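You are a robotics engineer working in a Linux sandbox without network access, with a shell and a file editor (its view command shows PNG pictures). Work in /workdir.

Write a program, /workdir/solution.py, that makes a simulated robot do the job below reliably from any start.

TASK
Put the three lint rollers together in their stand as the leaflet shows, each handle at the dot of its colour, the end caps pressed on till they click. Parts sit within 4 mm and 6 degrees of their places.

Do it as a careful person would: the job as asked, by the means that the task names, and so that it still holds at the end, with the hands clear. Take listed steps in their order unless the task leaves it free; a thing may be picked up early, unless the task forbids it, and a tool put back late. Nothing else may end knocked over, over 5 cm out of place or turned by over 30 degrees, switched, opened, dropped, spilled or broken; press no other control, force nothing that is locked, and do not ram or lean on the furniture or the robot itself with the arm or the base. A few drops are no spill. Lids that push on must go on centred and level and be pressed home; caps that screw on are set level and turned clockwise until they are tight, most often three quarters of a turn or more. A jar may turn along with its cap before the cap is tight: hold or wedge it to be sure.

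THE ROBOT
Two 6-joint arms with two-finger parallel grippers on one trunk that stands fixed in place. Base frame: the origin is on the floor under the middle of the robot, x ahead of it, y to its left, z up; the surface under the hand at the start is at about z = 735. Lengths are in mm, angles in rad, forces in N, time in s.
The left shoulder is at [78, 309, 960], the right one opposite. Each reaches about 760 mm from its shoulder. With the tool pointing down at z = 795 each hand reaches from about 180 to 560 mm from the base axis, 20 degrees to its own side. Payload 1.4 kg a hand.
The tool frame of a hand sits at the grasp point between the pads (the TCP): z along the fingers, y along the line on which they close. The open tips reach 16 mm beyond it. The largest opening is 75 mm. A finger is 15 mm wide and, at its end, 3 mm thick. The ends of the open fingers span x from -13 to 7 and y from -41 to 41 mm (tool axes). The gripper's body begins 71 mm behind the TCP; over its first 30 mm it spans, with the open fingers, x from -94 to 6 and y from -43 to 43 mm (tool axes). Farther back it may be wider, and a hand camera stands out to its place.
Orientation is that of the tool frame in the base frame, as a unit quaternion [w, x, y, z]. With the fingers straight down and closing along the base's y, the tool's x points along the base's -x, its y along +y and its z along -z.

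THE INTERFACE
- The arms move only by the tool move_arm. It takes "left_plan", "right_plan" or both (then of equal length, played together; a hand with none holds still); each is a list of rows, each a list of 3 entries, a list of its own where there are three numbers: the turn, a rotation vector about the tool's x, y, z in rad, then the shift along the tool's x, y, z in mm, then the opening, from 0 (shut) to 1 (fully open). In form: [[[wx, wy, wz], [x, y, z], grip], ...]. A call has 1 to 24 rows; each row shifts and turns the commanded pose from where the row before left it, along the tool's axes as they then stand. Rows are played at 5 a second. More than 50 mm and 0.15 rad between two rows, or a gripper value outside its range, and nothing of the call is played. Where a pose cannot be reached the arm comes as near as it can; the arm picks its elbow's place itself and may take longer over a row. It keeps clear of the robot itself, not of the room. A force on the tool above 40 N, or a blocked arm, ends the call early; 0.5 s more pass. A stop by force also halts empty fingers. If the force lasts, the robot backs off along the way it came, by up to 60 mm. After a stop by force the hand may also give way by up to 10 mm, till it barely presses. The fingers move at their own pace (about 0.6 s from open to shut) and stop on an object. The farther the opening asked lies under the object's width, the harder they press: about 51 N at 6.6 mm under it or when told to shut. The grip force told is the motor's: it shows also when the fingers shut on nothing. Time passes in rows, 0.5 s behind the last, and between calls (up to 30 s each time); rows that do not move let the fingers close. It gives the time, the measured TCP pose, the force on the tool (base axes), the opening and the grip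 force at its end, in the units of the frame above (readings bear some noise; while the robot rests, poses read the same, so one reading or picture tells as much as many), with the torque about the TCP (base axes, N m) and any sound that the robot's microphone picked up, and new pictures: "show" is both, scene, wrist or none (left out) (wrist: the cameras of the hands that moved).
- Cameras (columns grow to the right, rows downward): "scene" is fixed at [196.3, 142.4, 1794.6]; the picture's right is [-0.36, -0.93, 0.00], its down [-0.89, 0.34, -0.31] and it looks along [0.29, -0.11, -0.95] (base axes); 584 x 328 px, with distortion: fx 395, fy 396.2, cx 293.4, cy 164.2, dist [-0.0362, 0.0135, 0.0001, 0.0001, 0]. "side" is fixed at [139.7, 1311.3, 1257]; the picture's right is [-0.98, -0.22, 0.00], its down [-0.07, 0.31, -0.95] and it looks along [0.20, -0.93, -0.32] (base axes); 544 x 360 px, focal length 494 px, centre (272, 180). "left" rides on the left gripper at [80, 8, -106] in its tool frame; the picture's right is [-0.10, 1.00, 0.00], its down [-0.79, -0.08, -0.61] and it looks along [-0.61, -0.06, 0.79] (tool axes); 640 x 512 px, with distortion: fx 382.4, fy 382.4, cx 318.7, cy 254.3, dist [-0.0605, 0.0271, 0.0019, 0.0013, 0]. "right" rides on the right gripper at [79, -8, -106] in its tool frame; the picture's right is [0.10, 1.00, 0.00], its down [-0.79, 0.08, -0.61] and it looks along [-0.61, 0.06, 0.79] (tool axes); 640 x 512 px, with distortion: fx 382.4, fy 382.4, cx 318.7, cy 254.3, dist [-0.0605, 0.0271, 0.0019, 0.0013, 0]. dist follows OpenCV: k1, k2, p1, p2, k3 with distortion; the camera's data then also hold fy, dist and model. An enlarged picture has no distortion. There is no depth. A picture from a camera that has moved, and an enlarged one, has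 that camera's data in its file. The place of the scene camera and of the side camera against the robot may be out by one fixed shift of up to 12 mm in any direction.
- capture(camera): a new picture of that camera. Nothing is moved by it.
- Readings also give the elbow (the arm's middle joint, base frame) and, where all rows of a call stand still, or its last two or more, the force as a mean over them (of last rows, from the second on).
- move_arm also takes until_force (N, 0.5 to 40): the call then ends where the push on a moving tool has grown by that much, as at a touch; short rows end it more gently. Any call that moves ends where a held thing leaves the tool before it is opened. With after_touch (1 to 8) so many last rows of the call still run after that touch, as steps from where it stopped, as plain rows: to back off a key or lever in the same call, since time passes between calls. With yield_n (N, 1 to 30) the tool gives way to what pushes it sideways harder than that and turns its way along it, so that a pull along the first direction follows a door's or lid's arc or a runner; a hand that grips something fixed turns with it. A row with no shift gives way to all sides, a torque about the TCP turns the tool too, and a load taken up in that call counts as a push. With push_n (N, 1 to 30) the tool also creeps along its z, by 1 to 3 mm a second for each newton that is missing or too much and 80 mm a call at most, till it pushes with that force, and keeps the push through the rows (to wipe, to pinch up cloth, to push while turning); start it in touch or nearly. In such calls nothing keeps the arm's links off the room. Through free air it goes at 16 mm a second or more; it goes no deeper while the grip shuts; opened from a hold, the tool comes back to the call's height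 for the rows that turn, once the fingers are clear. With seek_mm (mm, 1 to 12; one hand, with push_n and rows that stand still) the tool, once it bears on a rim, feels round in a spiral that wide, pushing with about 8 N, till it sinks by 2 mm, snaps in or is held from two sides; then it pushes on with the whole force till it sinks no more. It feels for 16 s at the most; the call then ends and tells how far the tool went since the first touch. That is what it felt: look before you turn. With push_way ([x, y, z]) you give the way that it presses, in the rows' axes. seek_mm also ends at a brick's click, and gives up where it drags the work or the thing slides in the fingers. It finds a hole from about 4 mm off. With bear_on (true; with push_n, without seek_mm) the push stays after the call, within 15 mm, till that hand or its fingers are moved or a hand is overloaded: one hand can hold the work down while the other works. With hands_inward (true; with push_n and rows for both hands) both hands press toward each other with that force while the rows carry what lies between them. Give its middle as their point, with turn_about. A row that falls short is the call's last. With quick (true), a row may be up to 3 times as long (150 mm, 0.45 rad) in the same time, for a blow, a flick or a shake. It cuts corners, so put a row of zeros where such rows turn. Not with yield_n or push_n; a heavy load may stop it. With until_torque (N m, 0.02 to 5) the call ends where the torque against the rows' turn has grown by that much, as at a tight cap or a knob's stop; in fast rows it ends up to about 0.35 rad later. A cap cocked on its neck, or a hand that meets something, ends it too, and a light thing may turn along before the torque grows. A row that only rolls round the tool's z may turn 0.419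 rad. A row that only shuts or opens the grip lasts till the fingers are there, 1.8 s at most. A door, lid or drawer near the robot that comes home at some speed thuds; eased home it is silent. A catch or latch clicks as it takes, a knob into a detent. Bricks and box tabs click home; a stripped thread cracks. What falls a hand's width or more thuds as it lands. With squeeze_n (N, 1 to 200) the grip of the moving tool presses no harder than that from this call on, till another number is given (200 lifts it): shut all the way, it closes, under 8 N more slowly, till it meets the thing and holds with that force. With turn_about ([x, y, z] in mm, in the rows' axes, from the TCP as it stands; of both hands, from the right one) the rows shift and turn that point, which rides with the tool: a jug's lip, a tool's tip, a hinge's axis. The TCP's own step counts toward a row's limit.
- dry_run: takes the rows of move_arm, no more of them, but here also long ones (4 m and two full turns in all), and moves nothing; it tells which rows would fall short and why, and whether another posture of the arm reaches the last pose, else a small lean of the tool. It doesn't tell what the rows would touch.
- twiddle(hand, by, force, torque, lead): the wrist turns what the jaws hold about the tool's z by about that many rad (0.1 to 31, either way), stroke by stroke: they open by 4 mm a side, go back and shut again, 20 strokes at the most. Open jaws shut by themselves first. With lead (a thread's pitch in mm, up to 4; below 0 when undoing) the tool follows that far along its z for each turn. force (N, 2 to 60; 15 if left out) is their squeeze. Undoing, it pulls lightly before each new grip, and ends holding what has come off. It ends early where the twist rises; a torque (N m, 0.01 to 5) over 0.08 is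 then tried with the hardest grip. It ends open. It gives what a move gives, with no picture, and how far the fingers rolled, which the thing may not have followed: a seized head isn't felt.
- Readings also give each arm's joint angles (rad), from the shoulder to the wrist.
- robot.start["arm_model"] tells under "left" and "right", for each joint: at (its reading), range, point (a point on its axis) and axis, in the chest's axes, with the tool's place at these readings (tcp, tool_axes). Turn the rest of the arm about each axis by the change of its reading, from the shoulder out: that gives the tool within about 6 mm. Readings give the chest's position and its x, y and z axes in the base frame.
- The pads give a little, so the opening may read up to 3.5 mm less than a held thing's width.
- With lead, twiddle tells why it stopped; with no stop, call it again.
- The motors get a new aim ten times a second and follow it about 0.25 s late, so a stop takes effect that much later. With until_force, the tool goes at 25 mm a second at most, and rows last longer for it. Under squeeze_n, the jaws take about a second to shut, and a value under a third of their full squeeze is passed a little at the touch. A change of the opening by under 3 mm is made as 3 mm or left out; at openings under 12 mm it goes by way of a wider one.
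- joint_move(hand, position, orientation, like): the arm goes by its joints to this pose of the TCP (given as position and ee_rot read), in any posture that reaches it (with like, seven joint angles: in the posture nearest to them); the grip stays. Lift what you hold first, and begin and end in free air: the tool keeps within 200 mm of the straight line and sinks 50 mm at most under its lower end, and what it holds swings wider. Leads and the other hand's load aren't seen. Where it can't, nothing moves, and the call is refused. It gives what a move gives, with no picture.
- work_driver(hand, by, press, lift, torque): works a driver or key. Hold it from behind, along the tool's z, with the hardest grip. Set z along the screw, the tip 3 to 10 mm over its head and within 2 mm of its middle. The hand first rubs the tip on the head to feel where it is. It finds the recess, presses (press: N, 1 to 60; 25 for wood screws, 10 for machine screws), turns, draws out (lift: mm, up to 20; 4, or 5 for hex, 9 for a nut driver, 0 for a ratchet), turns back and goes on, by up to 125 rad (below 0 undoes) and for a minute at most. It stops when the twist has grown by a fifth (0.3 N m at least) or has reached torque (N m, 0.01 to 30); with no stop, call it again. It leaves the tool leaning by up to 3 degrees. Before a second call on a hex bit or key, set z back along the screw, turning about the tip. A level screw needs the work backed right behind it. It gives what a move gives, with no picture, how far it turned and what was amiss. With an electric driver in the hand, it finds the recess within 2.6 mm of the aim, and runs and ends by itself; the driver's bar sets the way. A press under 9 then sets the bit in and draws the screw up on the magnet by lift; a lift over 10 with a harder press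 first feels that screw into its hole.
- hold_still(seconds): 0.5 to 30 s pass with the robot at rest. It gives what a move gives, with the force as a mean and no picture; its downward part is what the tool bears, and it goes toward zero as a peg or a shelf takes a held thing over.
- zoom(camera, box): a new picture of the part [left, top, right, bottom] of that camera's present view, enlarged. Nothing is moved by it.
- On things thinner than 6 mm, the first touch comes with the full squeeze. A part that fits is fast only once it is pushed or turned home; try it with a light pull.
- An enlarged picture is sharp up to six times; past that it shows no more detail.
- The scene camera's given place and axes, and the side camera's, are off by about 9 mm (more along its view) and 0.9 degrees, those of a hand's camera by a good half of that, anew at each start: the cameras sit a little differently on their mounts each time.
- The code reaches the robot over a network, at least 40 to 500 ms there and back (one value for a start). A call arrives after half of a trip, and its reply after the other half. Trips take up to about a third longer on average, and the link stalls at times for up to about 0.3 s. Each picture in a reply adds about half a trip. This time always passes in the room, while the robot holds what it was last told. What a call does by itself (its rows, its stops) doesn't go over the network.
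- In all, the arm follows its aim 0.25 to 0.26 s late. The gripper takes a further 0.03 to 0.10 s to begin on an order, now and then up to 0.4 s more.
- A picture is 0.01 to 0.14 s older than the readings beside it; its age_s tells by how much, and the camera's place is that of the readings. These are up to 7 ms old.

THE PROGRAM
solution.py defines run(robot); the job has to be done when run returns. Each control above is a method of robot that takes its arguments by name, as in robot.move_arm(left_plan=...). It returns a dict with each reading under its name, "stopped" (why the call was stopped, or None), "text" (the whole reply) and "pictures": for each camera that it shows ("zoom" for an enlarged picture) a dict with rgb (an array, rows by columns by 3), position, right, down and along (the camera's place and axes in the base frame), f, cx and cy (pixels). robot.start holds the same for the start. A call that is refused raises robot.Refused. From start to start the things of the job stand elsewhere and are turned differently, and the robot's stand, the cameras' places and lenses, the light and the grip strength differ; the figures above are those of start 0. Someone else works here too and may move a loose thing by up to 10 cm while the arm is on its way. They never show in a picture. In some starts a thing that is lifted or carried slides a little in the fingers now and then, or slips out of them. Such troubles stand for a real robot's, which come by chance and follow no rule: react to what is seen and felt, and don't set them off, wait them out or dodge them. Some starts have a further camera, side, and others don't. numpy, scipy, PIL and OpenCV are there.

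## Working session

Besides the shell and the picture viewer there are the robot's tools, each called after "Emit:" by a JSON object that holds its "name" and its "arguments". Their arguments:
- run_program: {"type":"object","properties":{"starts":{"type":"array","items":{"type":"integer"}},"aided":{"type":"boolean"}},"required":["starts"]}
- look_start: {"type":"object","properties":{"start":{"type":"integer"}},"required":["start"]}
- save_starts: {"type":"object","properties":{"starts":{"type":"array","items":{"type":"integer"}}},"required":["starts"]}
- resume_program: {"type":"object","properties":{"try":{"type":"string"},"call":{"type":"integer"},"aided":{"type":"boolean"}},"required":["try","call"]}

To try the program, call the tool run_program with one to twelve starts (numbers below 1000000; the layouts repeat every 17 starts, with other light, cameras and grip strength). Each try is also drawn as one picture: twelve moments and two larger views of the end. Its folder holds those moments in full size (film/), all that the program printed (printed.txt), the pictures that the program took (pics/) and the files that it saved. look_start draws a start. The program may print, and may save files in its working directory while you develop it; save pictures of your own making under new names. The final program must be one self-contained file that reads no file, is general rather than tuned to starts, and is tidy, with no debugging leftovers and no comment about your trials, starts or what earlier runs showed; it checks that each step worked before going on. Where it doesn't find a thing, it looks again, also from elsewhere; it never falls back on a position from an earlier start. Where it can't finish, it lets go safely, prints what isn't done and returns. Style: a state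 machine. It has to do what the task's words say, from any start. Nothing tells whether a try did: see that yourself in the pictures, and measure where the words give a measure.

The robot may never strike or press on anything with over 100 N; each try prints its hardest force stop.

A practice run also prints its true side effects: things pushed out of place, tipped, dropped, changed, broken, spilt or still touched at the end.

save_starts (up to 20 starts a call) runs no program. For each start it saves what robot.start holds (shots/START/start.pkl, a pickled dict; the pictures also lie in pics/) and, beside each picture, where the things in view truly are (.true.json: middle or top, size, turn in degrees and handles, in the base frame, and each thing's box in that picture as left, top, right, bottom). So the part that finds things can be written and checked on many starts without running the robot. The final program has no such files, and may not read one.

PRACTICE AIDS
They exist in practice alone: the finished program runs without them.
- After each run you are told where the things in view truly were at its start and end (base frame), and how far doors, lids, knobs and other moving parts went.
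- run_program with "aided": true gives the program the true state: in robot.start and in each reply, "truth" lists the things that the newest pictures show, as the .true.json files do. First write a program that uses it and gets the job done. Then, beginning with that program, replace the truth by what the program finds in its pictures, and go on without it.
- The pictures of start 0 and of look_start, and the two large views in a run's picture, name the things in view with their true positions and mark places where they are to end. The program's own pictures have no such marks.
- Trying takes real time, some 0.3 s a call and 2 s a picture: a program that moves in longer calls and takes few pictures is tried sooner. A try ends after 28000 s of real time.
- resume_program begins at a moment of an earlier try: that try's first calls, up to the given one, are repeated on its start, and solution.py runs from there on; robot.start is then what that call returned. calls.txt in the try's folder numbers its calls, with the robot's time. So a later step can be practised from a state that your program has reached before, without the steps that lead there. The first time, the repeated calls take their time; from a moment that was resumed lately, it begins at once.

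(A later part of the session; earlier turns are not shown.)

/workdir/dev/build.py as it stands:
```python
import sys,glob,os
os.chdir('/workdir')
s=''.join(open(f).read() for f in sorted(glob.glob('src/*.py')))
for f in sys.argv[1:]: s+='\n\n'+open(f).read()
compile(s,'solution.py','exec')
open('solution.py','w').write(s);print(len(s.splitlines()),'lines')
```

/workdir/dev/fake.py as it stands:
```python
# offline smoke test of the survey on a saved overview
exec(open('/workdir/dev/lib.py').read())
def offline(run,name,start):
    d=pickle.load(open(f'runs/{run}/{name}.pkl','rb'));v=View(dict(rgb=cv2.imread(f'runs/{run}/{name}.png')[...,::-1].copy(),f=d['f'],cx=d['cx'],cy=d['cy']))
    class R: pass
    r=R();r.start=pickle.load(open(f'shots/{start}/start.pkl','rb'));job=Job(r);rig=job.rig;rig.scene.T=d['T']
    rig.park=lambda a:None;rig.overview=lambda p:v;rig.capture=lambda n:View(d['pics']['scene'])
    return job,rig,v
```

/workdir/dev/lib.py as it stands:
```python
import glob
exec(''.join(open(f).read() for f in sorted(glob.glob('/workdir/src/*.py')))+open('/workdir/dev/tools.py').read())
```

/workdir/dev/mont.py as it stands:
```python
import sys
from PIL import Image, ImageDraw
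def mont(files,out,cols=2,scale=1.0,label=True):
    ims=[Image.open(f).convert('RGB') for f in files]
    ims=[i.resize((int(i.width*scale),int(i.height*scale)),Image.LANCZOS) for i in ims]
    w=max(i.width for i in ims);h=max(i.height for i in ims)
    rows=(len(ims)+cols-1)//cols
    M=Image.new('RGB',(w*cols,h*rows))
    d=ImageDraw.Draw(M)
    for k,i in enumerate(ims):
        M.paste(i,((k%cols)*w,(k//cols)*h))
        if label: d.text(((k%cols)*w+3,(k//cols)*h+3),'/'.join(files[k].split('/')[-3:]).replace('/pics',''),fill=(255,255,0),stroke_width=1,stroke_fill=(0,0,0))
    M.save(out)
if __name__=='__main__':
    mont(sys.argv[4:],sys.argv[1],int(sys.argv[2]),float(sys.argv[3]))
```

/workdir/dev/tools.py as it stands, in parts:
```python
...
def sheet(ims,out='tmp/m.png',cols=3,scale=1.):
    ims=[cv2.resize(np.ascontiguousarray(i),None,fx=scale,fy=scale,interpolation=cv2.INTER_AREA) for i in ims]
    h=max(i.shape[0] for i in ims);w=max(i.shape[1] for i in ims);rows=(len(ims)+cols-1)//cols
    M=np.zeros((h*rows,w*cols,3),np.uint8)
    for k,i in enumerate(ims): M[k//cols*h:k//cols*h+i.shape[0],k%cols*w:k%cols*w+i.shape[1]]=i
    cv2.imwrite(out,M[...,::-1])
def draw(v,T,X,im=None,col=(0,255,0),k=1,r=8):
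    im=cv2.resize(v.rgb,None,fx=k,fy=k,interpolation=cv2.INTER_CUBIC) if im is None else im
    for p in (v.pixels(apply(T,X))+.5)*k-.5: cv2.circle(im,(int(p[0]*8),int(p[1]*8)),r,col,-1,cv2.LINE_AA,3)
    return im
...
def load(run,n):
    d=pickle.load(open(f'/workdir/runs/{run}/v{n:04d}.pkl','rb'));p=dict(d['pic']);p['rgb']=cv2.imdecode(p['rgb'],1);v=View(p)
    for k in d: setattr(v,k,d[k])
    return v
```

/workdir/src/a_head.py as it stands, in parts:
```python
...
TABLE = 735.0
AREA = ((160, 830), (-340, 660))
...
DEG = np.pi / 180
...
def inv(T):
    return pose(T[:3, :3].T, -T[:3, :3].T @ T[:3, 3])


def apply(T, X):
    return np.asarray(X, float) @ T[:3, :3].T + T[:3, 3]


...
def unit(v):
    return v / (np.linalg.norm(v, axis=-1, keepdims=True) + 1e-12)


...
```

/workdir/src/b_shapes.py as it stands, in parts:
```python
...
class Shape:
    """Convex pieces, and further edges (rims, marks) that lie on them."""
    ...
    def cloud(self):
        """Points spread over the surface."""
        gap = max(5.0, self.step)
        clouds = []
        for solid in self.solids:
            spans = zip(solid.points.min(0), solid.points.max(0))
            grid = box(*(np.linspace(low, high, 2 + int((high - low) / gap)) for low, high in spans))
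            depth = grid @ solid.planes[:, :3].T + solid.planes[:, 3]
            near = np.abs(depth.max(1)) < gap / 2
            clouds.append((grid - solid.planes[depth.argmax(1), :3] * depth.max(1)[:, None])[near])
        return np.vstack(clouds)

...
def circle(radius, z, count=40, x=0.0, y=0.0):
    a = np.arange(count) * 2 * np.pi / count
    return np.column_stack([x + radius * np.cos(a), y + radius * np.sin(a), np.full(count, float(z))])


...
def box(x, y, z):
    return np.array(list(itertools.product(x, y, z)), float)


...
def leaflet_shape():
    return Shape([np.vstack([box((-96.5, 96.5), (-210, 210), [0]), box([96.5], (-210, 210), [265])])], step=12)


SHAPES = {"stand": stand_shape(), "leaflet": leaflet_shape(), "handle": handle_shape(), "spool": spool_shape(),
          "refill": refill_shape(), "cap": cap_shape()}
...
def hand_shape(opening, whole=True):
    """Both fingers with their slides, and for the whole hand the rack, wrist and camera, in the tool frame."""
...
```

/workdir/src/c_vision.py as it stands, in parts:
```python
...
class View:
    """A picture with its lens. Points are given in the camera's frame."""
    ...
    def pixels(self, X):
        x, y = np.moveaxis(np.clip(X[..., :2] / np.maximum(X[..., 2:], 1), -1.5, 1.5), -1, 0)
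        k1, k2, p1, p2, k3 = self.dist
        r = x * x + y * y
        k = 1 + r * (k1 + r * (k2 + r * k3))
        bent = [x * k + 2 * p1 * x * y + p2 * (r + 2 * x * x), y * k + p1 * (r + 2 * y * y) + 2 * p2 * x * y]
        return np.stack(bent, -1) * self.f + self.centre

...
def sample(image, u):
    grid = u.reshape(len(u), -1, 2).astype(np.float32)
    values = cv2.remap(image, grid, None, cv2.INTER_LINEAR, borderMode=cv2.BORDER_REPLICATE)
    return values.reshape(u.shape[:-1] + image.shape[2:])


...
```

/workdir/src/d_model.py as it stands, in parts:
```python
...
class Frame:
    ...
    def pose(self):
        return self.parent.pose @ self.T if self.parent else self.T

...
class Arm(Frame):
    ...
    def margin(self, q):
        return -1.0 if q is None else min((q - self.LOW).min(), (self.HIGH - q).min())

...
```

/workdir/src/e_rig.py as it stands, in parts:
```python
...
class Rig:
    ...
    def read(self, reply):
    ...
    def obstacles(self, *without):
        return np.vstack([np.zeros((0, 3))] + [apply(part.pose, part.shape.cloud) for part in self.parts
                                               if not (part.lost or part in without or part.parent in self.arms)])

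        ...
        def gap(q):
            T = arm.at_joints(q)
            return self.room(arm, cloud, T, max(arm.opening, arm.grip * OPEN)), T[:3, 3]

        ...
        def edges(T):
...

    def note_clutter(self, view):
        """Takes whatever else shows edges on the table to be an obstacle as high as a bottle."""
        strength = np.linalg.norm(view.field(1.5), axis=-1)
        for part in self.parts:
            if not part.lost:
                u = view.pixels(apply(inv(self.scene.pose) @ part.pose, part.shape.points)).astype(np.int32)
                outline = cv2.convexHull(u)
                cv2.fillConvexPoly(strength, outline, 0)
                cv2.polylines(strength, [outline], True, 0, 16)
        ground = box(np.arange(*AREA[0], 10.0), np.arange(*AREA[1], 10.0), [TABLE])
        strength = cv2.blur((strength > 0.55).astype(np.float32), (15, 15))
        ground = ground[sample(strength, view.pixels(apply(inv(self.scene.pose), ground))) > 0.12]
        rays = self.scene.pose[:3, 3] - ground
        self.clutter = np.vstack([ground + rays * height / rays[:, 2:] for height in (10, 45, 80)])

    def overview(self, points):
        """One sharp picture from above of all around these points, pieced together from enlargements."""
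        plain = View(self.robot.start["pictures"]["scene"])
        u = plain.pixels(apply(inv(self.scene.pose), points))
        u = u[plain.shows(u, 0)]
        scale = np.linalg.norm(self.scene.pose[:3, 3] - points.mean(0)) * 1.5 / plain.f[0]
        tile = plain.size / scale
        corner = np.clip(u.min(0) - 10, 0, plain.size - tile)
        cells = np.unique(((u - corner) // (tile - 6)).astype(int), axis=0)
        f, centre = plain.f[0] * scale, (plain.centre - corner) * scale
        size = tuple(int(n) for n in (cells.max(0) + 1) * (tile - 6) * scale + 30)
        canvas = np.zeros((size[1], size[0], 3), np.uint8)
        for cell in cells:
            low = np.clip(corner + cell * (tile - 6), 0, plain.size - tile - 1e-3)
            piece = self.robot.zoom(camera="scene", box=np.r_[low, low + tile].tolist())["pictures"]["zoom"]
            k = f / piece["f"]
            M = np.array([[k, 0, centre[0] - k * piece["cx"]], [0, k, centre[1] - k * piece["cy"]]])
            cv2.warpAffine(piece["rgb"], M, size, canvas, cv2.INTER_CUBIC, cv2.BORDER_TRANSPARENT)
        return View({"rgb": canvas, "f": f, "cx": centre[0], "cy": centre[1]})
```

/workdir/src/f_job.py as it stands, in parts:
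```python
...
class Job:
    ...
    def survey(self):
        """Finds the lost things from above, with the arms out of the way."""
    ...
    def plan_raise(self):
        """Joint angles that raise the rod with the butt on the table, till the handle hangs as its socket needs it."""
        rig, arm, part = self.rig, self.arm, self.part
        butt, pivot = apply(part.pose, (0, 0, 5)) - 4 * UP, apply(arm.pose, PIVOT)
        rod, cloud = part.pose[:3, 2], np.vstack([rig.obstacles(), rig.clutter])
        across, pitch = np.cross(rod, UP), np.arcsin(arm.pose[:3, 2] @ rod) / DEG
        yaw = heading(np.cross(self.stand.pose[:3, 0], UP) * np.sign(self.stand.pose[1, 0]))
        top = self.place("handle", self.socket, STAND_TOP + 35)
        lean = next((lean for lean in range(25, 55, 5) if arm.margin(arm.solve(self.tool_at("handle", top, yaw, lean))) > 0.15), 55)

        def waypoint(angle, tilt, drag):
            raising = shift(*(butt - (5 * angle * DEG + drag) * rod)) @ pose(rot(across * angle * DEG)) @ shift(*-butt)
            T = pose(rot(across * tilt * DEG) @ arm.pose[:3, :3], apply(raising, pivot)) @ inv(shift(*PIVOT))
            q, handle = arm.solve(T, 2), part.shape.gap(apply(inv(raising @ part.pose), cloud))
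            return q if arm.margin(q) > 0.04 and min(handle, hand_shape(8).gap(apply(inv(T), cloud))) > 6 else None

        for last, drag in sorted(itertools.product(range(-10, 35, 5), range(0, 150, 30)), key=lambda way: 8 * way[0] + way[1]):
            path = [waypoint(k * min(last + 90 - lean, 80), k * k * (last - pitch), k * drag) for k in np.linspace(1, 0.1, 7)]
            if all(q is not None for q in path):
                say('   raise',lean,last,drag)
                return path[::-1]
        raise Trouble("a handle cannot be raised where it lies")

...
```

```bash
cd /workdir; grep -v " True \[" $(ls -d runs/* | tail -1)/dev.txt | sed -n '/FETCH/,$p' | tr -s ' ' | cut -c1-170 | head -150
```

```text
#26 t28.4 FETCH handle1 l [433. 145. 955.] p20 o 75.00 g 0.00 F [-1.1 1. -1.2] 
 settle True 2 [-2.8 -0.4 3. ] -> [-0.3 -0.3 0. ]
 pinch 7.70 8.50 0.10
 pinch 7.55 7.60 3.60
 pinch 7.70 7.60 2.60
 pinch 7.85 7.80 1.80
 pinch 8.00 7.80 1.10
#46 t57.0 RAISE_HANDLE handle1 l [550. 364. 754.] p14 o 7.80 g 1.10 F [ 0.5 -0.8 0.6] | in hand [-1. 0. 11.] a105 tilt 90.3
 raise 25 -5 0
#47 t60.9 watch l [475. 349. 877.] p5 o 7.80 g 1.70 F [-3.9 -0.3 -0.9] | in hand [-1. 0. 11.] a105 tilt 109.6
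#50 t62.8 INSERT handle1 l [475. 349. 877.] p5 o 6.70 g 51.10 F [-2. 0.8 -0.5] | in hand [-3.3 0.1 19.8] a30 tilt 35.4
 settle True 2 [-2.4 0.4 2.6] -> [1.1 0.1 3.6]
#60 t74.0 watch l [522. 224. 942.] p30 o 6.70 g 50.70 F [-1.4 0.9 -1.7] | in hand [-3.7 0. 20.4] a31 tilt 0.7 off [1.1 0.1] h48.6
#62 t75.9 watch l [524. 224. 929.] p29 o 6.70 g 50.80 F [-1.9 0.5 -1.1] | in hand [-3.7 0. 20.4] a31 tilt 2.0 off [-1. 1.1] h35.5
#63 t75.9 SEAT handle1 l [524. 224. 929.] p29 o 6.70 g 50.80 F [-1.9 0.5 -1.1] | in hand [-3.7 0. 20.4] a31 tilt 2.0 off [-1. 1.1] h35.5
#64 t78.0 watch l [518. 226. 900.] p31 o 6.70 g 50.90 F [-0.6 -0.3 0.4] | in hand [-3.7 0. 20.4] a31 tilt 0.2 off [-0.9 1.9] h7.4
#67 t81.6 CHECK handle1 l [491. 228. 952.] p31 o 23.70 g 0.10 F [ 0.2 0.5 -0.7] 
#69 t83.3 CHOOSE handle1 l [473. 173. 998.] p20 o 23.70 g 0.10 F [ 0.1 -0.7 0.6] 
#69 t83.3 FETCH handle2 l [473. 173. 998.] p20 o 23.70 g 0.10 F [ 0.1 -0.7 0.6] 
 settle True 2 [-2. 0.7 2.7] -> [ 1.2 -0.4 0.7]
 pinch 7.70 7.60 2.80
 pinch 7.85 7.60 1.60
#83 t102.6 RAISE_HANDLE handle2 l [576. 435. 755.] p20 o 7.60 g 1.60 F [-0.6 1. 1.2] | in hand [ 1.7 0. 11.4] a110 tilt 90.1
 raise 35 -10 90
#85 t109.0 watch l [444. 428. 856.] p10 o 7.80 g 2.40 F [-0.4 0.1 -0.6] | in hand [ 1.7 0. 11.4] a110 tilt 119.4
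#88 t110.9 INSERT handle2 l [444. 428. 857.] p10 o 6.90 g 51.30 F [-2.5 -1.1 0.1] | in hand [-0.4 0.1 18.9] a38 tilt 47.8
 settle True 3 [-0.5 1.8 5.4] -> [ 1.8 -0.7 6.2]
#99 t127.2 watch l [552. 84. 943.] p38 o 6.70 g 51.10 F [-3.1 2. -0.6] | in hand [-1. 0.1 19.6] a39 tilt 0.7 off [ 1.8 -0.7] h51.2
#101 t129.1 watch l [554. 84. 932.] p37 o 6.70 g 51.70 F [-1. 1.4 -0.2] | in hand [-1. 0.1 19.6] a39 tilt 1.5 off [1.4 0.7] h39.9
#102 t129.1 SEAT handle2 l [554. 84. 932.] p37 o 6.70 g 51.70 F [-1. 1.4 -0.2] | in hand [-1. 0.1 19.6] a39 tilt 1.5 off [1.4 0.7] h39.9
#103 t131.6 watch l [550. 86. 900.] p39 o 6.70 g 51.60 F [ 1.6 -2.2 3.6] | in hand [-1. 0.1 19.6] a39 tilt 0.5 off [1.4 0.6] h8.0
#106 t135.1 CHECK handle2 l [516. 85. 948.] p39 o 23.70 g 0.00 F [ 2.4 -1.9 0.2] 
#108 t136.8 CHOOSE handle2 l [472. 173. 998.] p20 o 23.70 g 0.00 F [ 1.4 -0.8 -0.2] 
#108 t136.8 FETCH handle0 l [472. 173. 998.] p20 o 23.70 g 0.00 F [ 1.4 -0.8 -0.2] 
 settle True 2 [-0.9 0.8 2.1] -> [ 0.4 1.5 -0.3]
 pinch 7.70 7.80 1.10
#120 t152.4 RAISE_HANDLE handle0 l [568. 498. 755.] p20 o 7.80 g 1.10 F [-2.6 -1.1 0.6] | in hand [ 0.8 0. 11.9] a110 tilt 90.3
!!!! TROUBLE a handle cannot be raised where it lies
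#120 t152.4 RECOVER handle0 l [568. 498. 755.] p20 o 7.80 g 1.10 F [-2.6 -1.1 0.6] | in hand [ 0.8 0. 11.9] a110 tilt 90.3
END real 118.22
```

```bash
cd /workdir; cat > dev/off.py <<'EOF'
exec(open('/workdir/dev/lib.py').read())
def say(*a): print(*a)
def watch(*a): pass
class Un(pickle.Unpickler):
    def persistent_load(s,i): return None if i=='spy' else SHAPES[i[1:]] if i[0]=='S' else globals()[i[1:]]
    def find_class(s,m,n): return globals()[n] if n in('Job','Rig','Filter','Frame','Arm','Part','View') else super().find_class(m,n)
def job_of(pattern): return Un(open(sorted(glob.glob('/workdir/runs/'+pattern))[-1],'rb')).load()
EOF
cat > tmp/t3.py <<'EOF'
exec(open('dev/off.py').read())
j=job_of('016*/job0120*');r=j.rig;p=j.part
print(p.shape.gap(apply(inv(p.pose),r.clutter)),p.shape.gap(apply(inv(p.pose),r.obstacles())),hand_shape(8).gap(apply(inv(j.arm.pose),r.clutter)),j.arm.margin(j.arm.q),j.arm.q/DEG)
EOF
python3 tmp/t3.py; ls runs/016_start0/*.pkl | grep job | head -20 | xargs -n1 basename | tr '\n' ' '
```

```text
25.76569861228988 50.0 -7.645900814275478 0.47964525841805583 [-18.11  68.26  50.4   45.78  86.92 -14.78]
job0020_choose.pkl job0026_choose.pkl job0050_insert.pkl job0063_seat.pkl job0067_check.pkl job0069_choose.pkl job0088_insert.pkl job0102_seat.pkl job0106_check.pkl job0108_choose.pkl job0120_recover.pkl 
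```

View /workdir/runs/016_start0/map0020.jpg

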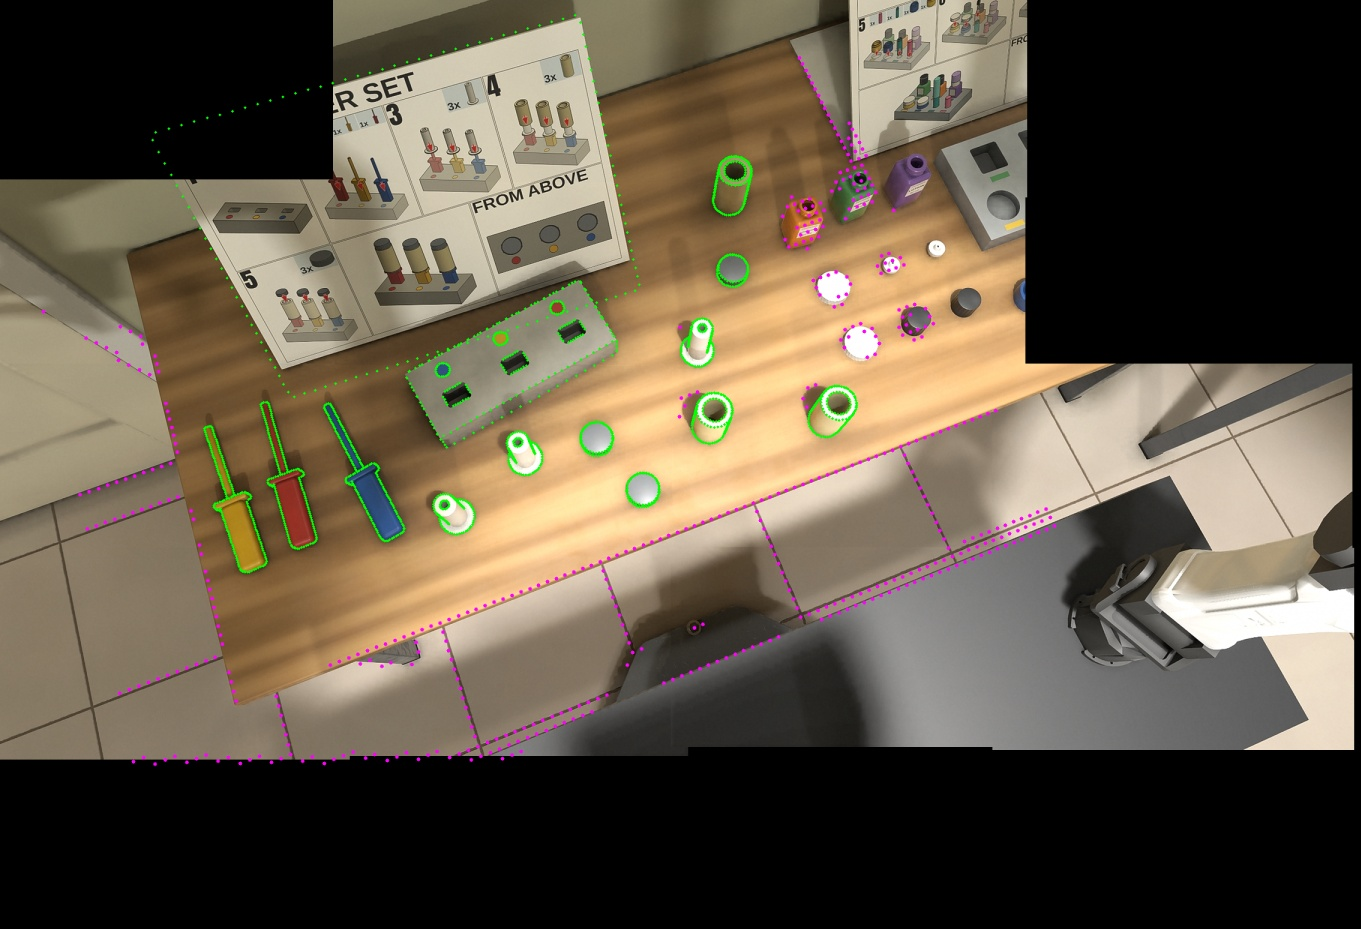

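```bash
cd /workdir; cat > tmp/t4.py <<'EOF'
exec(open('dev/off.py').read())
j=job_of('016*/job0108*');r=j.rig
st=pickle.load(open('runs/016_start0/first.pkl','rb'));v=View(st['pictures']['scene'])
print(j.stand.middle,j.leaflet.middle,j.leaflet.pose[:3,:3])
t=[t for t in st['truth'] if 'leaflet' in t['name']];print(t)
# rays through overview pixels
d=pickle.load(open('runs/016_start0/over0020.pkl','rb'));C=r.scene.pose
def hit(u,v_,z):
    ray=C[:3,:3]@np.array([(u/.6-d['cx'])/d['f'],(v_/.6-d['cy'])/d['f'],1]);return C[:3,3]+ray*(z-C[2,3])/ray[2]
print(hit(283,369,735),hit(630,260,735),hit(580,18,1000),hit(580,18,990),hit(579,281,781))
EOF
python3 tmp/t4.py; python3 dev/mont.py tmp/m.png 2 1.4 start0/pics/000_side.png shots/5/pics/*side.png
```

```text
[554.77 156.39 758.31] [699.45 198.36 867.54] [[ 1.    0.01 -0.01]
 [-0.01  1.    0.01]
 [ 0.01 -0.01  1.  ]]
[]
[642.68 408.86 735.  ] [641.06 -12.73 735.  ] [ 789.53  -12.23 1000.  ] [797.04 -14.19 990.  ] [616.16  57.32 781.  ]
```

View /workdir/tmp/m.png

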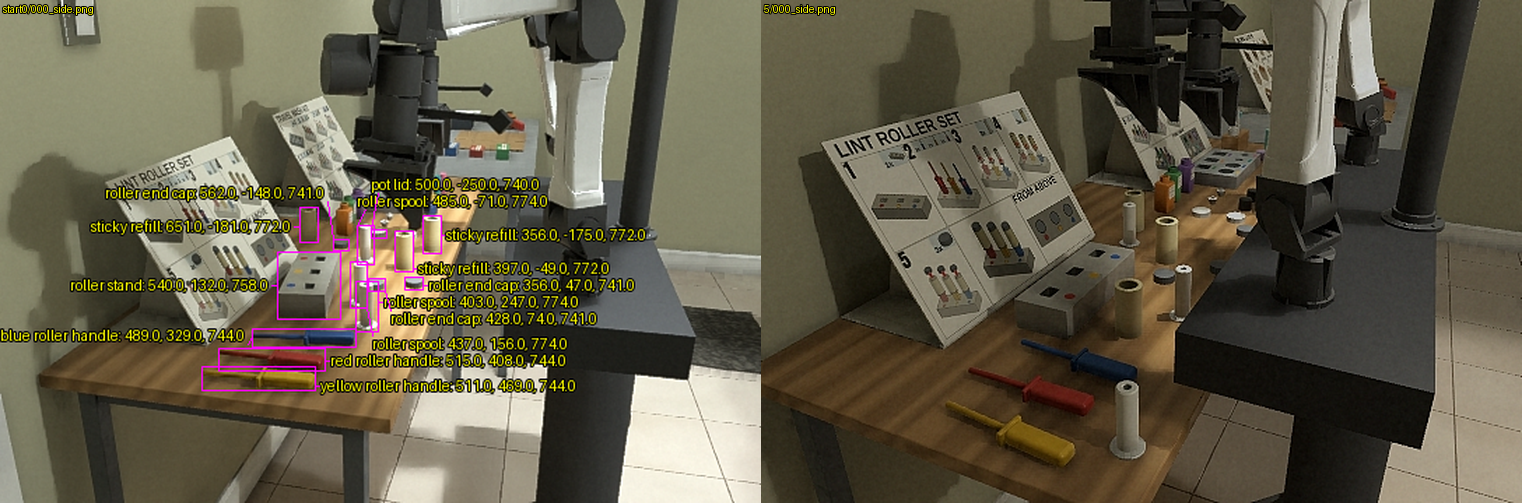

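```bash
cd /workdir; python3 - <<'EOF'
p='src/b_shapes.py';s=open(p).read()
s=s.replace("return Shape([np.vstack([box((-96.5, 96.5), (-210, 210), [0]), box([96.5], (-210, 210), [265])])], step=12)",
"return Shape([np.vstack([box((-75, -71), (-210, 210), [0]), box((73, 77), (-210, 210), [263])])], step=12)")
s=s.replace("gap = max(5.0, self.step)","gap = max(5.0, min(self.step, 10))")
open(p,'w').write(s)
p='src/e_rig.py';s=open(p).read()
a=s.index('    def note_clutter(');b=s.index('    def overview(')
s=s[:a]+'''    def note_clutter(self, view):
        """Takes whatever else shows more than a straight edge on the table to be an obstacle as high as a bottle."""
        field = view.field(1.5).copy()
        for part in self.parts:
            if not part.lost:
                u = view.pixels(apply(inv(self.scene.pose) @ part.pose, part.shape.points)).astype(np.int32)
                outline = cv2.convexHull(u)
                cv2.fillConvexPoly(field, outline, (0, 0))
                cv2.polylines(field, [outline], True, (0, 0), 60)
        strong = (np.linalg.norm(field, axis=-1) > 0.55).astype(np.float32)
        bent = cv2.blur(strong, (45, 45)) - np.linalg.norm(cv2.blur(unit(field) * strong[..., None], (45, 45)), axis=-1)
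        ground = box(np.arange(*AREA[0], 8.0), np.arange(*AREA[1], 8.0), [TABLE])
        u = view.pixels(apply(inv(self.scene.pose), ground))
        ground = ground[(sample(cv2.blur(strong, (13, 13)), u) > 0.12) & (sample(bent, u) > 0.025)]
        rays = self.scene.pose[:3, 3] - ground
        self.clutter = np.vstack([ground + rays * height / rays[:, 2:] for height in (10, 45, 80)])

'''+s[b:]
open(p,'w').write(s)
p='src/f_job.py';s=open(p).read()
s=s.replace("rod, cloud = part.pose[:3, 2], np.vstack([rig.obstacles(), rig.clutter])","rod, cloud = part.pose[:3, 2], rig.obstacles()")
open(p,'w').write(s)
EOF
cat > tmp/t.py <<'EOF'
exec(open('dev/fake.py').read())
job,rig,v=offline('006_start0','over',0);job.survey();print(job.leaflet.middle,job.stand.middle)
im=v.rgb.copy();C=inv(rig.scene.pose)
for p in v.pixels(apply(C,rig.clutter)): cv2.circle(im,(int(p[0]),int(p[1])),4,(255,0,255),-1)
im=draw(v,C@job.leaflet.pose,job.leaflet.shape.edges(inv(C@job.leaflet.pose)[:3,3])[0],im,r=30)
sheet([im],cols=1,scale=.42);print(len(job.leaflet.shape.cloud))
EOF
python3 tmp/t.py
```

```text
[717.44 184.07 866.53] [552.61 146.05 758.03]
2024
```

View /workdir/tmp/m.png

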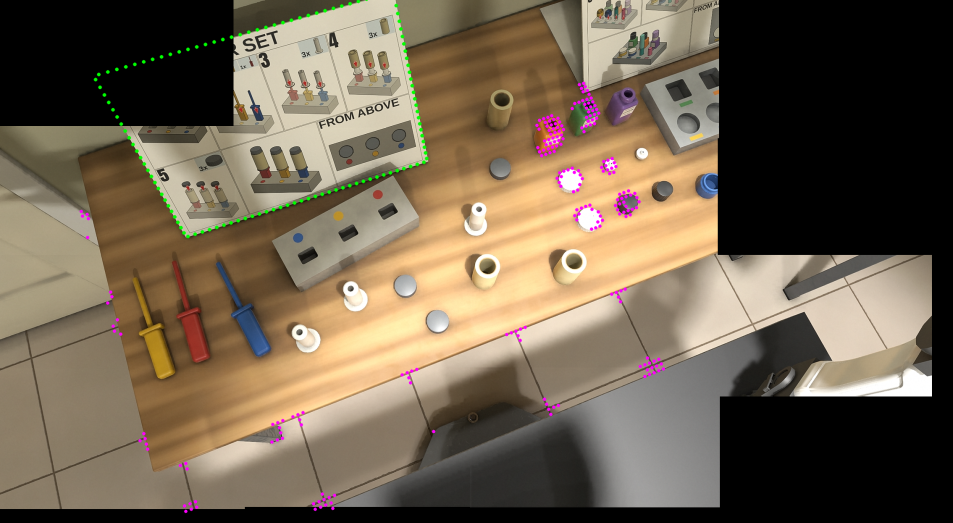

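```bash
cd /workdir; echo /workdir/runs/016_start0/job0108_choose.pkl > tmp/resume; python3 dev/build.py dev/log.py; cat > dev/show.sh <<'EOF'
#!/bin/bash
# show.sh [run] : condensed log
d=${1:-$(ls -d /workdir/runs/* | tail -1)}; [ -d "$d" ] || d=$(ls -d /workdir/runs/$1* | tail -1)
grep -v -E "^ +v[0-9]+ \w+ True \[[^]]*\] \[ *-?[0-9.]+ +-?[0-9.]+ +-?[0-9.]+ +-?[0-9.]+ +-?[0-9.]+ +-?[0-9.]+ *\]$" $d/dev.txt | grep -v "^   find" | tr -s ' ' | sed 's/; the commanded pose now.*//' | cut -c1-175
EOF
chmod +x dev/show.sh
```

```text
1513 lines
```

Emit:
{"name": "resume_program", "arguments": {"try": "016_start0", "call": 108, "aided": true}}

```text
start 0: the program ran to its end; ended at 595 s after 349 calls; force stops 0; side effects: roller refill2 is still touched; picture: runs/017_start0/film.png
truly, at the start (base frame, mm): roller stand middle [540.0, 132.0, 758.0], turned 100.0 degrees; red roller handle middle [515.0, 408.0, 744.0], turned -90.0 degrees; roller spool middle [437.0, 156.0, 774.0], turned 160.0 degrees; sticky refill middle [397.0, -49.0, 772.0], turned -113.0 degrees; yellow roller handle middle [511.0, 469.0, 744.0], turned -86.0 degrees; roller spool middle [403.0, 247.0, 774.0], turned 26.0 degrees; sticky refill middle [356.0, -175.0, 772.0], turned -139.0 degrees; blue roller handle middle [489.0, 329.0, 744.0], turned -80.0 degrees; roller spool middle [485.0, -71.0, 774.0], turned 125.0 degrees; sticky refill middle [651.0, -181.0, 772.0], turned 52.0 degrees; roller end cap middle [428.0, 74.0, 741.0], turned -88.0 degrees; roller end cap middle [356.0, 47.0, 741.0], turned 1.0 degrees; roller end cap middle [562.0, -148.0, 741.0], turned 170.0 degrees; pot lid middle [425.0, -250.0, 740.0], turned -90.0 degrees; bottle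 cap middle [425.0, -320.0, 747.0], turned -90.0 degrees; pot lid middle [500.0, -250.0, 740.0], turned -90.0 degrees
truly, at the end (base frame, mm): roller stand middle [540.0, 132.0, 758.0], turned 100.0 degrees; red roller handle middle [544.0, 59.0, 828.0], turned -81.0 degrees; roller spool middle [545.0, 60.0, 864.0], turned -178.0 degrees; sticky refill middle [546.0, 60.0, 865.0], turned -61.0 degrees; yellow roller handle middle [533.0, 131.0, 828.0], turned -80.0 degrees; roller spool middle [533.0, 131.0, 864.0], turned 6.0 degrees; sticky refill middle [356.0, -175.0, 772.0], turned -139.0 degrees; blue roller handle middle [521.0, 202.0, 828.0], turned -77.0 degrees; roller spool middle [521.0, 202.0, 864.0], turned 157.0 degrees; sticky refill middle [533.0, 130.0, 942.0], turned 106.0 degrees; roller end cap middle [428.0, 74.0, 741.0], turned -88.0 degrees; roller end cap middle [356.0, 47.0, 741.0], turned 1.0 degrees; roller end cap middle [562.0, -148.0, 741.0], turned 170.0 degrees; lint roller leaflet middle [723.0, 168.0, 868.0], turned -92.0 degrees; toothbrush handle middle [410.0, -610.0, 770.0], turned -90.0 degrees; lip balm middle [405.0, -680.0, 766.0], turned -90.0 degrees
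Trouble: the refill does not go on
```

```bash
cd /workdir; dev/show.sh | head -120
```

```text
#108 t136.8 CHOOSE handle2 l [472. 173. 998.] p20 o 23.70 g 0.10 F [ 1.4 -0.8 -0.2] 
#108 t136.8 FETCH handle0 l [472. 173. 998.] p20 o 23.70 g 0.10 F [ 1.4 -0.8 -0.2] 
 v114 handle0 True [80 0.77 u0.39 s3] [83 0.80 u0.39 s1] [-0.8 -0. -0. 0.2 -0.1 0.1]
 settle True 2 [-3.9 1.1 2. ] -> [ 0.3 -0.3 -0.4]
 v118 handle0 True [67 0.64 u0.26 s11] [65 0.62 u0.29 s0] [ 1.4 0. -0.2 -0.1 0. 0. ]
 pinch 7.70 7.80 1.60
#120 t152.8 RAISE_HANDLE handle0 l [568. 496. 755.] p20 o 7.80 g 1.60 F [-1. -0.8 0. ] | in hand [-0.3 0. 11.8] a110 tilt 90.3
 raise 25 -10 90
#121 t158.3 watch l [415. 480. 870.] p10 o 7.60 g 1.40 F [0.9 0.1 0.8] | in hand [-0.3 0. 11.8] a110 tilt 119.8
#124 t160.2 INSERT handle0 l [414. 481. 871.] p10 o 6.70 g 50.80 F [-2.4 -1. -0.3] | in hand [-4.3 -0.1 20.7] a30 tilt 40.2
 settle True 5 [2.7 0.5 8.2] -> [ 3. -1.1 8. ]
#137 t176.8 watch l [537. 155. 946.] p29 o 6.70 g 50.90 F [-2.4 0.4 -1.4] | in hand [-4.4 -0.1 21.1] a30 tilt 0.6 off [ 3.1 -1.1] h53.0
#139 t178.9 watch l [538. 155. 934.] p28 o 6.70 g 50.80 F [ 0.7 -0.6 0.6] | in hand [-4.4 -0.1 21.1] a30 tilt 1.5 off [ 0.8 -0.1] h40.1
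#140 t178.9 SEAT handle0 l [538. 155. 934.] p28 o 6.70 g 50.80 F [ 0.7 -0.6 0.6] | in hand [-4.4 -0.1 21.1] a30 tilt 1.5 off [ 0.8 -0.1] h40.1
#141 t181.5 watch l [534. 155. 901.] p30 o 6.70 g 50.70 F [ 2.9 -1. 2.6] | in hand [-4.4 -0.1 21.1] a30 tilt 0.2 off [1.4 0.3] h7.8
#144 t185.2 CHECK handle0 l [503. 155. 950.] p30 o 23.70 g 0.00 F [ 1.1 1.2 -1.7] 
#146 t186.6 CHOOSE handle0 l [468. 174. 997.] p20 o 23.70 g 0.00 F [ 0.7 -0.5 -1. ] 
#146 t186.6 FETCH spool0 l [468. 174. 997.] p20 o 23.70 g 0.00 F [ 0.7 -0.5 -1. ] 
 v148 spool0 True [108 0.82 u0.28 s2] [121 0.92 u0.72 s5] [ 1.4 -1.6 -2.7 -0.1 0.3 0.9]
 settle True 1 [-2.8 0.4 -2.8] -> [-1. -0.2 -1.9]
 v153 spool0 True [100 0.78 u0.59 s1] [105 0.82 u0.43 s3] [-2.7 1.3 0.6 -0.1 0.2 4.1]
#154 t199.1 LIFT spool0 l [451. 177. 789.] p35 o 22.10 g 24.10 F [-0.8 0.4 0.4] | in hand [-4.3 0. 0.8] a35 tilt 0.3
#156 t200.7 INSERT spool0 l [451. 177. 822.] p35 o 22.10 g 23.70 F [-0.2 0.4 -0.8] | in hand [-3.7 -0.1 0.1] a36 tilt 1.4
 settle True 4 [-1.2 0.5 8.3] -> [ 1.3 -0.6 10.6]
#166 t213.9 watch l [560. 84. 976.] p37 o 22.10 g 24.60 F [-2.5 1.3 -1.5] | in hand [-3.5 -0.2 -0.2] a36 tilt 0.4 off [ 1.2 -0.6] h179.6
#168 t216.2 watch l [562. 84. 955.] p34 o 22.10 g 23.90 F [ 2.2 -0.7 0.1] | in hand [-3.5 -0.2 -0.2] a36 tilt 1.9 off [0.9 0.2] h158.4
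#169 t216.2 SEAT spool0 l [562. 84. 955.] p34 o 22.10 g 23.90 F [ 2.2 -0.7 0.1] | in hand [-3.5 -0.2 -0.2] a36 tilt 1.9 off [0.9 0.2] h158.4
#170 t220.3 watch l [561. 83. 879.] p37 o 22.10 g 24.30 F [ 2.5 -0.8 3.9] | in hand [-3.5 -0.2 -0.2] a36 tilt 0.5 off [ 2.4 -1.7] h82.7
#173 t223.8 CHECK spool0 l [531. 88. 930.] p37 o 39.10 g 0.10 F [ 2.7 -0.3 0.3] 
#175 t225.7 CHOOSE spool0 l [472. 174. 999.] p20 o 39.10 g 0.10 F [-1.2 -1.4 -1.2] 
#175 t225.7 FETCH spool2 l [472. 174. 999.] p20 o 39.10 g 0.10 F [-1.2 -1.4 -1.2] 
 settle True 0 [-1.7 1.6 -0.8] -> [-1.7 1.6 -0.8]
#182 t236.3 LIFT spool2 l [411. 268. 791.] p25 o 22.30 g 24.30 F [-0.5 -0.6 1.2] | in hand [-1.9 0. 1.2] a25 tilt 0.3
 v184 spool2 True [81 0.86 u0.36 s5] [84 0.88 u0.34 s0] [-2. -0.4 0.9 -0. 0.3 2.2]
#184 t237.9 INSERT spool2 l [413. 268. 825.] p25 o 22.30 g 24.40 F [-0.4 -0.2 -1. ] | in hand [-1.1 -0.1 0.2] a26 tilt 0.4
 v186 spool2 True [76 0.80 u0.40 s1] [78 0.84 u0.49 s1] [-4.1 -0.5 3.9 -0.3 3.6 4.9]
 v188 spool2 True [75 0.80 u0.36 s1] [79 0.82 u0.30 s0] [-0.3 -0.1 0.2 -0. -0. -3.5]
 settle True 1 [-0.1 1.4 11.9] -> [ 0.9 -0.1 12.2]
#191 t247.3 watch l [545. 157. 981.] p26 o 22.10 g 23.80 F [-4.5 2. -2.1] | in hand [-1. -0. 0.] a26 tilt 0.3 off [ 0.9 -0.1] h181.2
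#193 t249.7 watch l [546. 157. 962.] p24 o 22.10 g 23.40 F [-3. 2.1 -0.4] | in hand [-1. -0. 0.] a26 tilt 2.2 off [-0.1 0.2] h162.6
#194 t249.7 SEAT spool2 l [546. 157. 962.] p24 o 22.10 g 23.40 F [-3. 2.1 -0.4] | in hand [-1. -0. 0.] a26 tilt 2.2 off [-0.1 0.2] h162.6
#195 t253.6 watch l [545. 155. 881.] p26 o 22.10 g 23.90 F [ 2.2 -0.6 1.8] | in hand [-1. -0. 0.] a26 tilt 0.3 off [ 1. -1.5] h81.5
#198 t257.1 CHECK spool2 l [523. 160. 935.] p26 o 39.10 g 0.00 F [ 0.7 -1. 0.2] 
#200 t258.5 CHOOSE spool2 l [ 471. 175. 1000.] p21 o 39.10 g 0.10 F [ 3.1 -0.9 0.2] 
#200 t258.5 FETCH spool1 l [ 471. 175. 1000.] p21 o 39.10 g 0.10 F [ 3.1 -0.9 0.2] 
 v204 spool1 True [112 0.86 u0.27 s1] [122 0.94 u0.73 s3] [ 1.3 -1.8 -1.1 -0.1 -0.1 2.3]
 settle True 1 [-2.3 -1.2 -0.2] -> [-1.3 0.2 -0.3]
#208 t270.1 LIFT spool1 l [502. -47. 791.] p25 o 22.10 g 23.70 F [ 0.1 -0.3 0.2] | in hand [-4.6 0. 1.6] a24 tilt 0.5
 v210 spool1 True [75 0.82 u0.37 s5] [79 0.87 u0.33 s0] [-2.4 2. 1.2 0.3 0.2 1.4]
#210 t271.8 INSERT spool1 l [501. -47. 821.] p25 o 22.10 g 23.20 F [ 1.9 -1.4 -0.9] | in hand [-3.9 -0. 1.2] a26 tilt 1.0
 settle True 2 [ 0.6 0.6 11.2] -> [ 0.9 -0.2 7. ]
#218 t286.2 watch l [528. 228. 974.] p26 o 22.10 g 23.40 F [ 1.8 -0.5 0.7] | in hand [-3.9 -0.1 1.2] a26 tilt 0.7 off [ 0.9 -0.2] h176.0
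#220 t288.3 watch l [529. 228. 957.] p24 o 22.10 g 23.10 F [-3.3 0.7 -1.2] | in hand [-3.9 -0.1 1.2] a26 tilt 2.2 off [-0.2 0.2] h159.2
#221 t288.3 SEAT spool1 l [529. 228. 957.] p24 o 22.10 g 23.10 F [-3.3 0.7 -1.2] | in hand [-3.9 -0.1 1.2] a26 tilt 2.2 off [-0.2 0.2] h159.2
#222 t292.4 watch l [530. 227. 880.] p26 o 22.10 g 23.40 F [ 0.8 -0.7 6.3] | in hand [-3.9 -0.1 1.2] a26 tilt 0.3 off [ 2.3 -0.8] h82.1
#225 t296.1 CHECK spool1 l [503. 228. 927.] p26 o 39.10 g 0.10 F [-0.5 0.9 -1.2] 
#227 t297.6 CHOOSE spool1 l [470. 178. 996.] p20 o 39.10 g 0.10 F [-0.2 0. 0.1] 
#227 t297.6 FETCH refill1 l [470. 178. 996.] p20 o 39.10 g 0.10 F [-0.2 0. 0.1] 
 settle True 0 [-0.8 -1.7 0.8] -> [-0.8 -1.7 0.8]
 v233 refill1 True [130 0.80 u0.58 s2] [131 0.80 u0.58 s1] [-0.3 -0.4 -0.2 0.2 0.1 -2. ]
#234 t309.4 LIFT refill1 l [416. -26. 786.] p35 o 35.90 g 12.70 F [-0.1 0.8 0.7] | in hand [-1.3 0. 2. ] a35 tilt 0.1
 v236 refill1 True [90 0.76 u0.41 s4] [100 0.87 u0.66 s1] [ 0.4 -0.2 0.1 0.4 -0.5 9. ]
#236 t311.0 INSERT refill1 l [415. -26. 818.] p35 o 35.90 g 12.90 F [-0.8 0.9 -2. ] | in hand [-1.8 0. 2.3] a36 tilt 0.8
 v238 refill1 True [86 0.74 u0.49 s1] [99 0.86 u0.59 s1] [-0.1 0. 0. -0.6 0.3 7. ]
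 settle True 1 [0.8 0.7 9.7] -> [ 0.9 -0.1 10.8]
#243 t319.8 watch l [561. 84. 964.] p35 o 35.90 g 12.80 F [ 1.6 0.2 -0.2] | in hand [-1.4 0.1 1.9] a35 tilt 0.3 off [ 0.9 -0.1] h170.8
#245 t322.1 watch l [562. 85. 943.] p33 o 35.90 g 13.00 F [ 0.4 -0.1 0.4] | in hand [-1.4 0.1 1.9] a35 tilt 2.5 off [-0.4 0.7] h149.9
#246 t322.1 SEAT refill1 l [562. 85. 943.] p33 o 35.90 g 13.00 F [ 0.4 -0.1 0.4] | in hand [-1.4 0.1 1.9] a35 tilt 2.5 off [-0.4 0.7] h149.9
#247 t325.5 watch l [561. 86. 879.] p36 o 36.60 g 16.00 F [-0.7 0.2 1.7] | in hand [-1.4 0.1 1.9] a35 tilt 0.6 off [1.7 0.5] h86.5
#250 t328.9 CHECK refill1 l [539. 107. 927.] p36 o 53.60 g 0.00 F [ 2.5 -1.7 -0.7] 
#252 t331.6 CHOOSE refill1 l [467. 176. 997.] p19 o 53.60 g 0.00 F [ 0.2 -0.7 0.5] 
#253 t336.8 CALIBRATE refill2 r [ 181. -562. 1005.] p15 o 75.00 g 0.00 F [ 0. -0.1 0.6] 
 v256 spool2 True [89 0.79 u0.63 s5] [95 0.85 u0.57 s1] [ 0.3 -0.2 -0.3 0.1 -1.1 0.1]
 v259 spool2 True [81 0.74 u0.61 s1] [87 0.79 u0.56 s1] [ 0.3 0.1 0.2 0.2 -0.4 -0.1]
#259 t344.2 CHOOSE refill2 r [462. 38. 939.] p29 o 75.00 g 0.00 F [-0.1 0.4 1. ] 
#259 t344.2 FETCH refill2 r [462. 38. 939.] p29 o 75.00 g 0.00 F [-0.1 0.4 1. ] 
 settle True 0 [ 0.9 0.9 -0.1] -> [ 0.9 0.9 -0.1]
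#266 t356.0 LIFT refill2 r [ 666. -155. 785.] p36 o 36.80 g 9.00 F [-2.1 0.2 1.6] | in hand [-0.5 0. 0.8] a35 tilt 0.2
#268 t357.6 SET_DOWN refill2 r [ 666. -155. 813.] p35 o 36.80 g 9.70 F [-1.2 -0.4 -1.2] | in hand [-1. -0.1 0.7] a36 tilt 0.7
 #271 move_arm stopped in row 7 (right hand): the force on the tool changed by as much as was asked
#274 t368.9 CHOOSE refill2 r [343. -58. 833.] p36 o 53.80 g 0.00 F [ 1.3 1. -0.7] 
#276 t375.3 FETCH refill2 l [ 175. 588. 1011.] p18 o 53.60 g 0.00 F [0.1 0.6 0.6] 
 settle True 0 [-0.8 0.4 0.5] -> [-0.8 0.4 0.5]
#283 t388.3 LIFT refill2 l [376. -47. 787.] p25 o 35.90 g 12.40 F [-0.9 1.4 0.3] | in hand [0.3 0. 2.2] a25 tilt 0.0
#285 t390.0 INSERT refill2 l [379. -48. 820.] p24 o 35.90 g 12.20 F [ 0.8 -1.6 -1.6] | in hand [ 0.2 -0.2 1.6] a25 tilt 0.6
 v289 stand0 True [3 0.08 u0.04 s0] [41 0.93 u0.34 s9] [ -8. -11.8 0.6 0.1 0.1 0.4]
 v289 spool2 True [56 1.00 u1.00 s52] [53 0.95 u0.74 s21] [ 4. 3.7 4. -0.9 0.7 -0.5]
 v291 stand0 True [6 0.15 u0.06 s1] [25 0.89 u0.75 s7] [ 6.7 9.9 -0.7 0.3 -0.1 -0.2]
 v291 spool2 True [48 0.83 u0.39 s27] [44 0.88 u0.21 s12] [-2.5 -0.9 -5.4 1.3 -0.8 -0. ]
 #297 move_arm None | left hand out of reach, approached as far as the arm can: row 1 (row 1: joint 4 at its end (1 is at the shoulder); short by 8.0 mm and 0.017 rad)
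 settle False 10 [10.5 -4.7 6.3] -> [ 4.9 -4.2 31.4]
#301 t414.1 watch l [547. 153. 986.] p23 o 35.60 g 12.60 F [-1.3 -0.1 0. ] | in hand [ 0.2 -0.3 1.5] a25 tilt 3.8 off [ 4.9 -4.2] h191.4
#303 t417.4 watch l [552. 149. 954.] p21 o 35.90 g 12.90 F [ 4.3 -1.4 4.3] | in hand [ 0.2 -0.3 1.5] a25 tilt 5.3 off [ 8.3 -8.5] h159.5
 v306 refill2 True [28 0.24 u0.10 s0] [97 0.82 u0.40 s4] [-5.8 6.7 -0.5 8.3 7.3 2.4]
 settle False 10 [-3.8 -2.7 8.1] -> [ 0.2 -0.5 11.2]
#318 t437.5 watch l [540. 158. 967.] p35 o 35.60 g 12.20 F [-1.4 1.7 -1.4] | in hand [0.1 0. 3.1] a36 tilt 5.4 off [ 0.2 -0.5] h171.2
#320 t439.8 watch l [541. 158. 958.] p34 o 35.60 g 12.40 F [0.3 0. 1.3] | in hand [0.1 0. 3.1] a36 tilt 5.9 off [-0.4 -0.4] h162.5
 v323 refill2 True [93 0.79 u0.55 s0] [81 0.69 u0.30 s2] [ 0. -0. 0. 0. 0.1 0.9]
 settle False 10 [-1. -3.4 10.1] -> [ 0.7 -1.6 14.7]
#335 t456.4 watch l [540. 155. 970.] p35 o 35.60 g 12.40 F [-0.9 0.3 -1.1] | in hand [0. 0.1 3.1] a36 tilt 3.1 off [ 0.7 -1.6] h174.7
#337 t458.7 watch l [542. 154. 957.] p34 o 35.60 g 12.10 F [ 0.4 -1.1 0.6] | in hand [0. 0.1 3.1] a36 tilt 3.6 off [ 0.8 -2.6] h161.5
 settle False 10 [-1.6 -2.7 11.5] -> [ 0.9 -3. 19.5]
#352 t474.8 watch l [540. 153. 975.] p35 o 35.60 g 11.90 F [-2.2 0.5 -1.8] | in hand [-0. 0.1 3.1] a36 tilt 2.6 off [ 0.9 -3. ] h179.5
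#354 t477.5 watch l [541. 152. 959.] p34 o 35.60 g 12.70 F [ 1. -0.4 0.4] | in hand [-0. 0.1 3.1] a36 tilt 3.1 off [-0.4 -4. ] h162.9
 settle False 10 [-0.3 -1.9 12.4] -> [ 3.9 -2.5 25.4]
#369 t494.5 watch l [543. 153. 981.] p36 o 35.60 g 12.70 F [ 0.4 0.1 -0.6] | in hand [-0. 0.1 3.1] a36 tilt 2.1 off [ 3.9 -2.5] h185.4
#371 t497.4 watch l [544. 151. 959.] p33 o 35.60 g 12.10 F [-2.6 1.3 -0.2] | in hand [-0. 0.1 3.1] a36 tilt 2.9 off [ 2.5 -3.9] h163.2
 settle False 10 [-0.1 -2.7 13.1] -> [ 2.8 -3.1 29.7]
#386 t514.5 watch l [541. 153. 985.] p36 o 35.60 g 12.20 F [ 2. 0. -0.6] | in hand [-0. 0.1 3.1] a36 tilt 2.5 off [ 2.8 -3.1] h189.7
#388 t517.7 watch l [543. 151. 957.] p33 o 35.60 g 12.30 F [-1.8 0.4 0.2] | in hand [-0. 0.1 3.1] a36 tilt 3.0 off [ 1.7 -4. ] h161.2
 v391 refill2 True [93 0.79 u0.54 s1] [98 0.83 u0.33 s1] [-0.2 0.5 0.2 1.2 0.3 3.5]
 settle False 10 [-1. -1. 12.] -> [ 0.9 -2.6 15.3]
#403 t534.2 watch l [540. 153. 971.] p36 o 35.60 g 12.50 F [ 0.5 -0.9 -0.5] | in hand [-0. 0.1 3.1] a36 tilt 2.6 off [ 0.9 -2.6] h175.3
#405 t536.7 watch l [540. 153. 958.] p34 o 35.60 g 11.90 F [-0.2 -0.2 0.7] | in hand [-0. 0.1 3.1] a36 tilt 2.5 off [-0.4 -2.6] h162.1
 settle False 10 [-0.7 -3.1 11.6] -> [ 2.8 -3.1 21. ]
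#420 t553.8 watch l [542. 152. 977.] p36 o 35.60 g 12.00 F [ 0.9 0. -0.4] | in hand [-0. 0.1 3.1] a36 tilt 2.2 off [ 2.8 -3.1] h181.0
#422 t556.5 watch l [543. 151. 957.] p34 o 35.60 g 11.90 F [-0.9 1.3 -0.6] | in hand [-0. 0.1 3.1] a36 tilt 2.4 off [ 1.9 -3.5] h161.3
 settle False 10 [-2.8 -2.6 10.1] -> [ 1.3 -3. 17.8]
#437 t573.3 watch l [539. 152. 973.] p37 o 35.60 g 12.00 F [ 2. -1.4 -0.5] | in hand [-0. 0.1 3.1] a36 tilt 2.4 off [ 1.3 -3. ] h177.8
#439 t575.8 watch l [539. 152. 959.] p35 o 35.60 g 12.90 F [ 0.4 -0.4 0.7] | in hand [-0. 0.1 3.1] a36 tilt 1.8 off [-0.1 -2.9] h163.3
```

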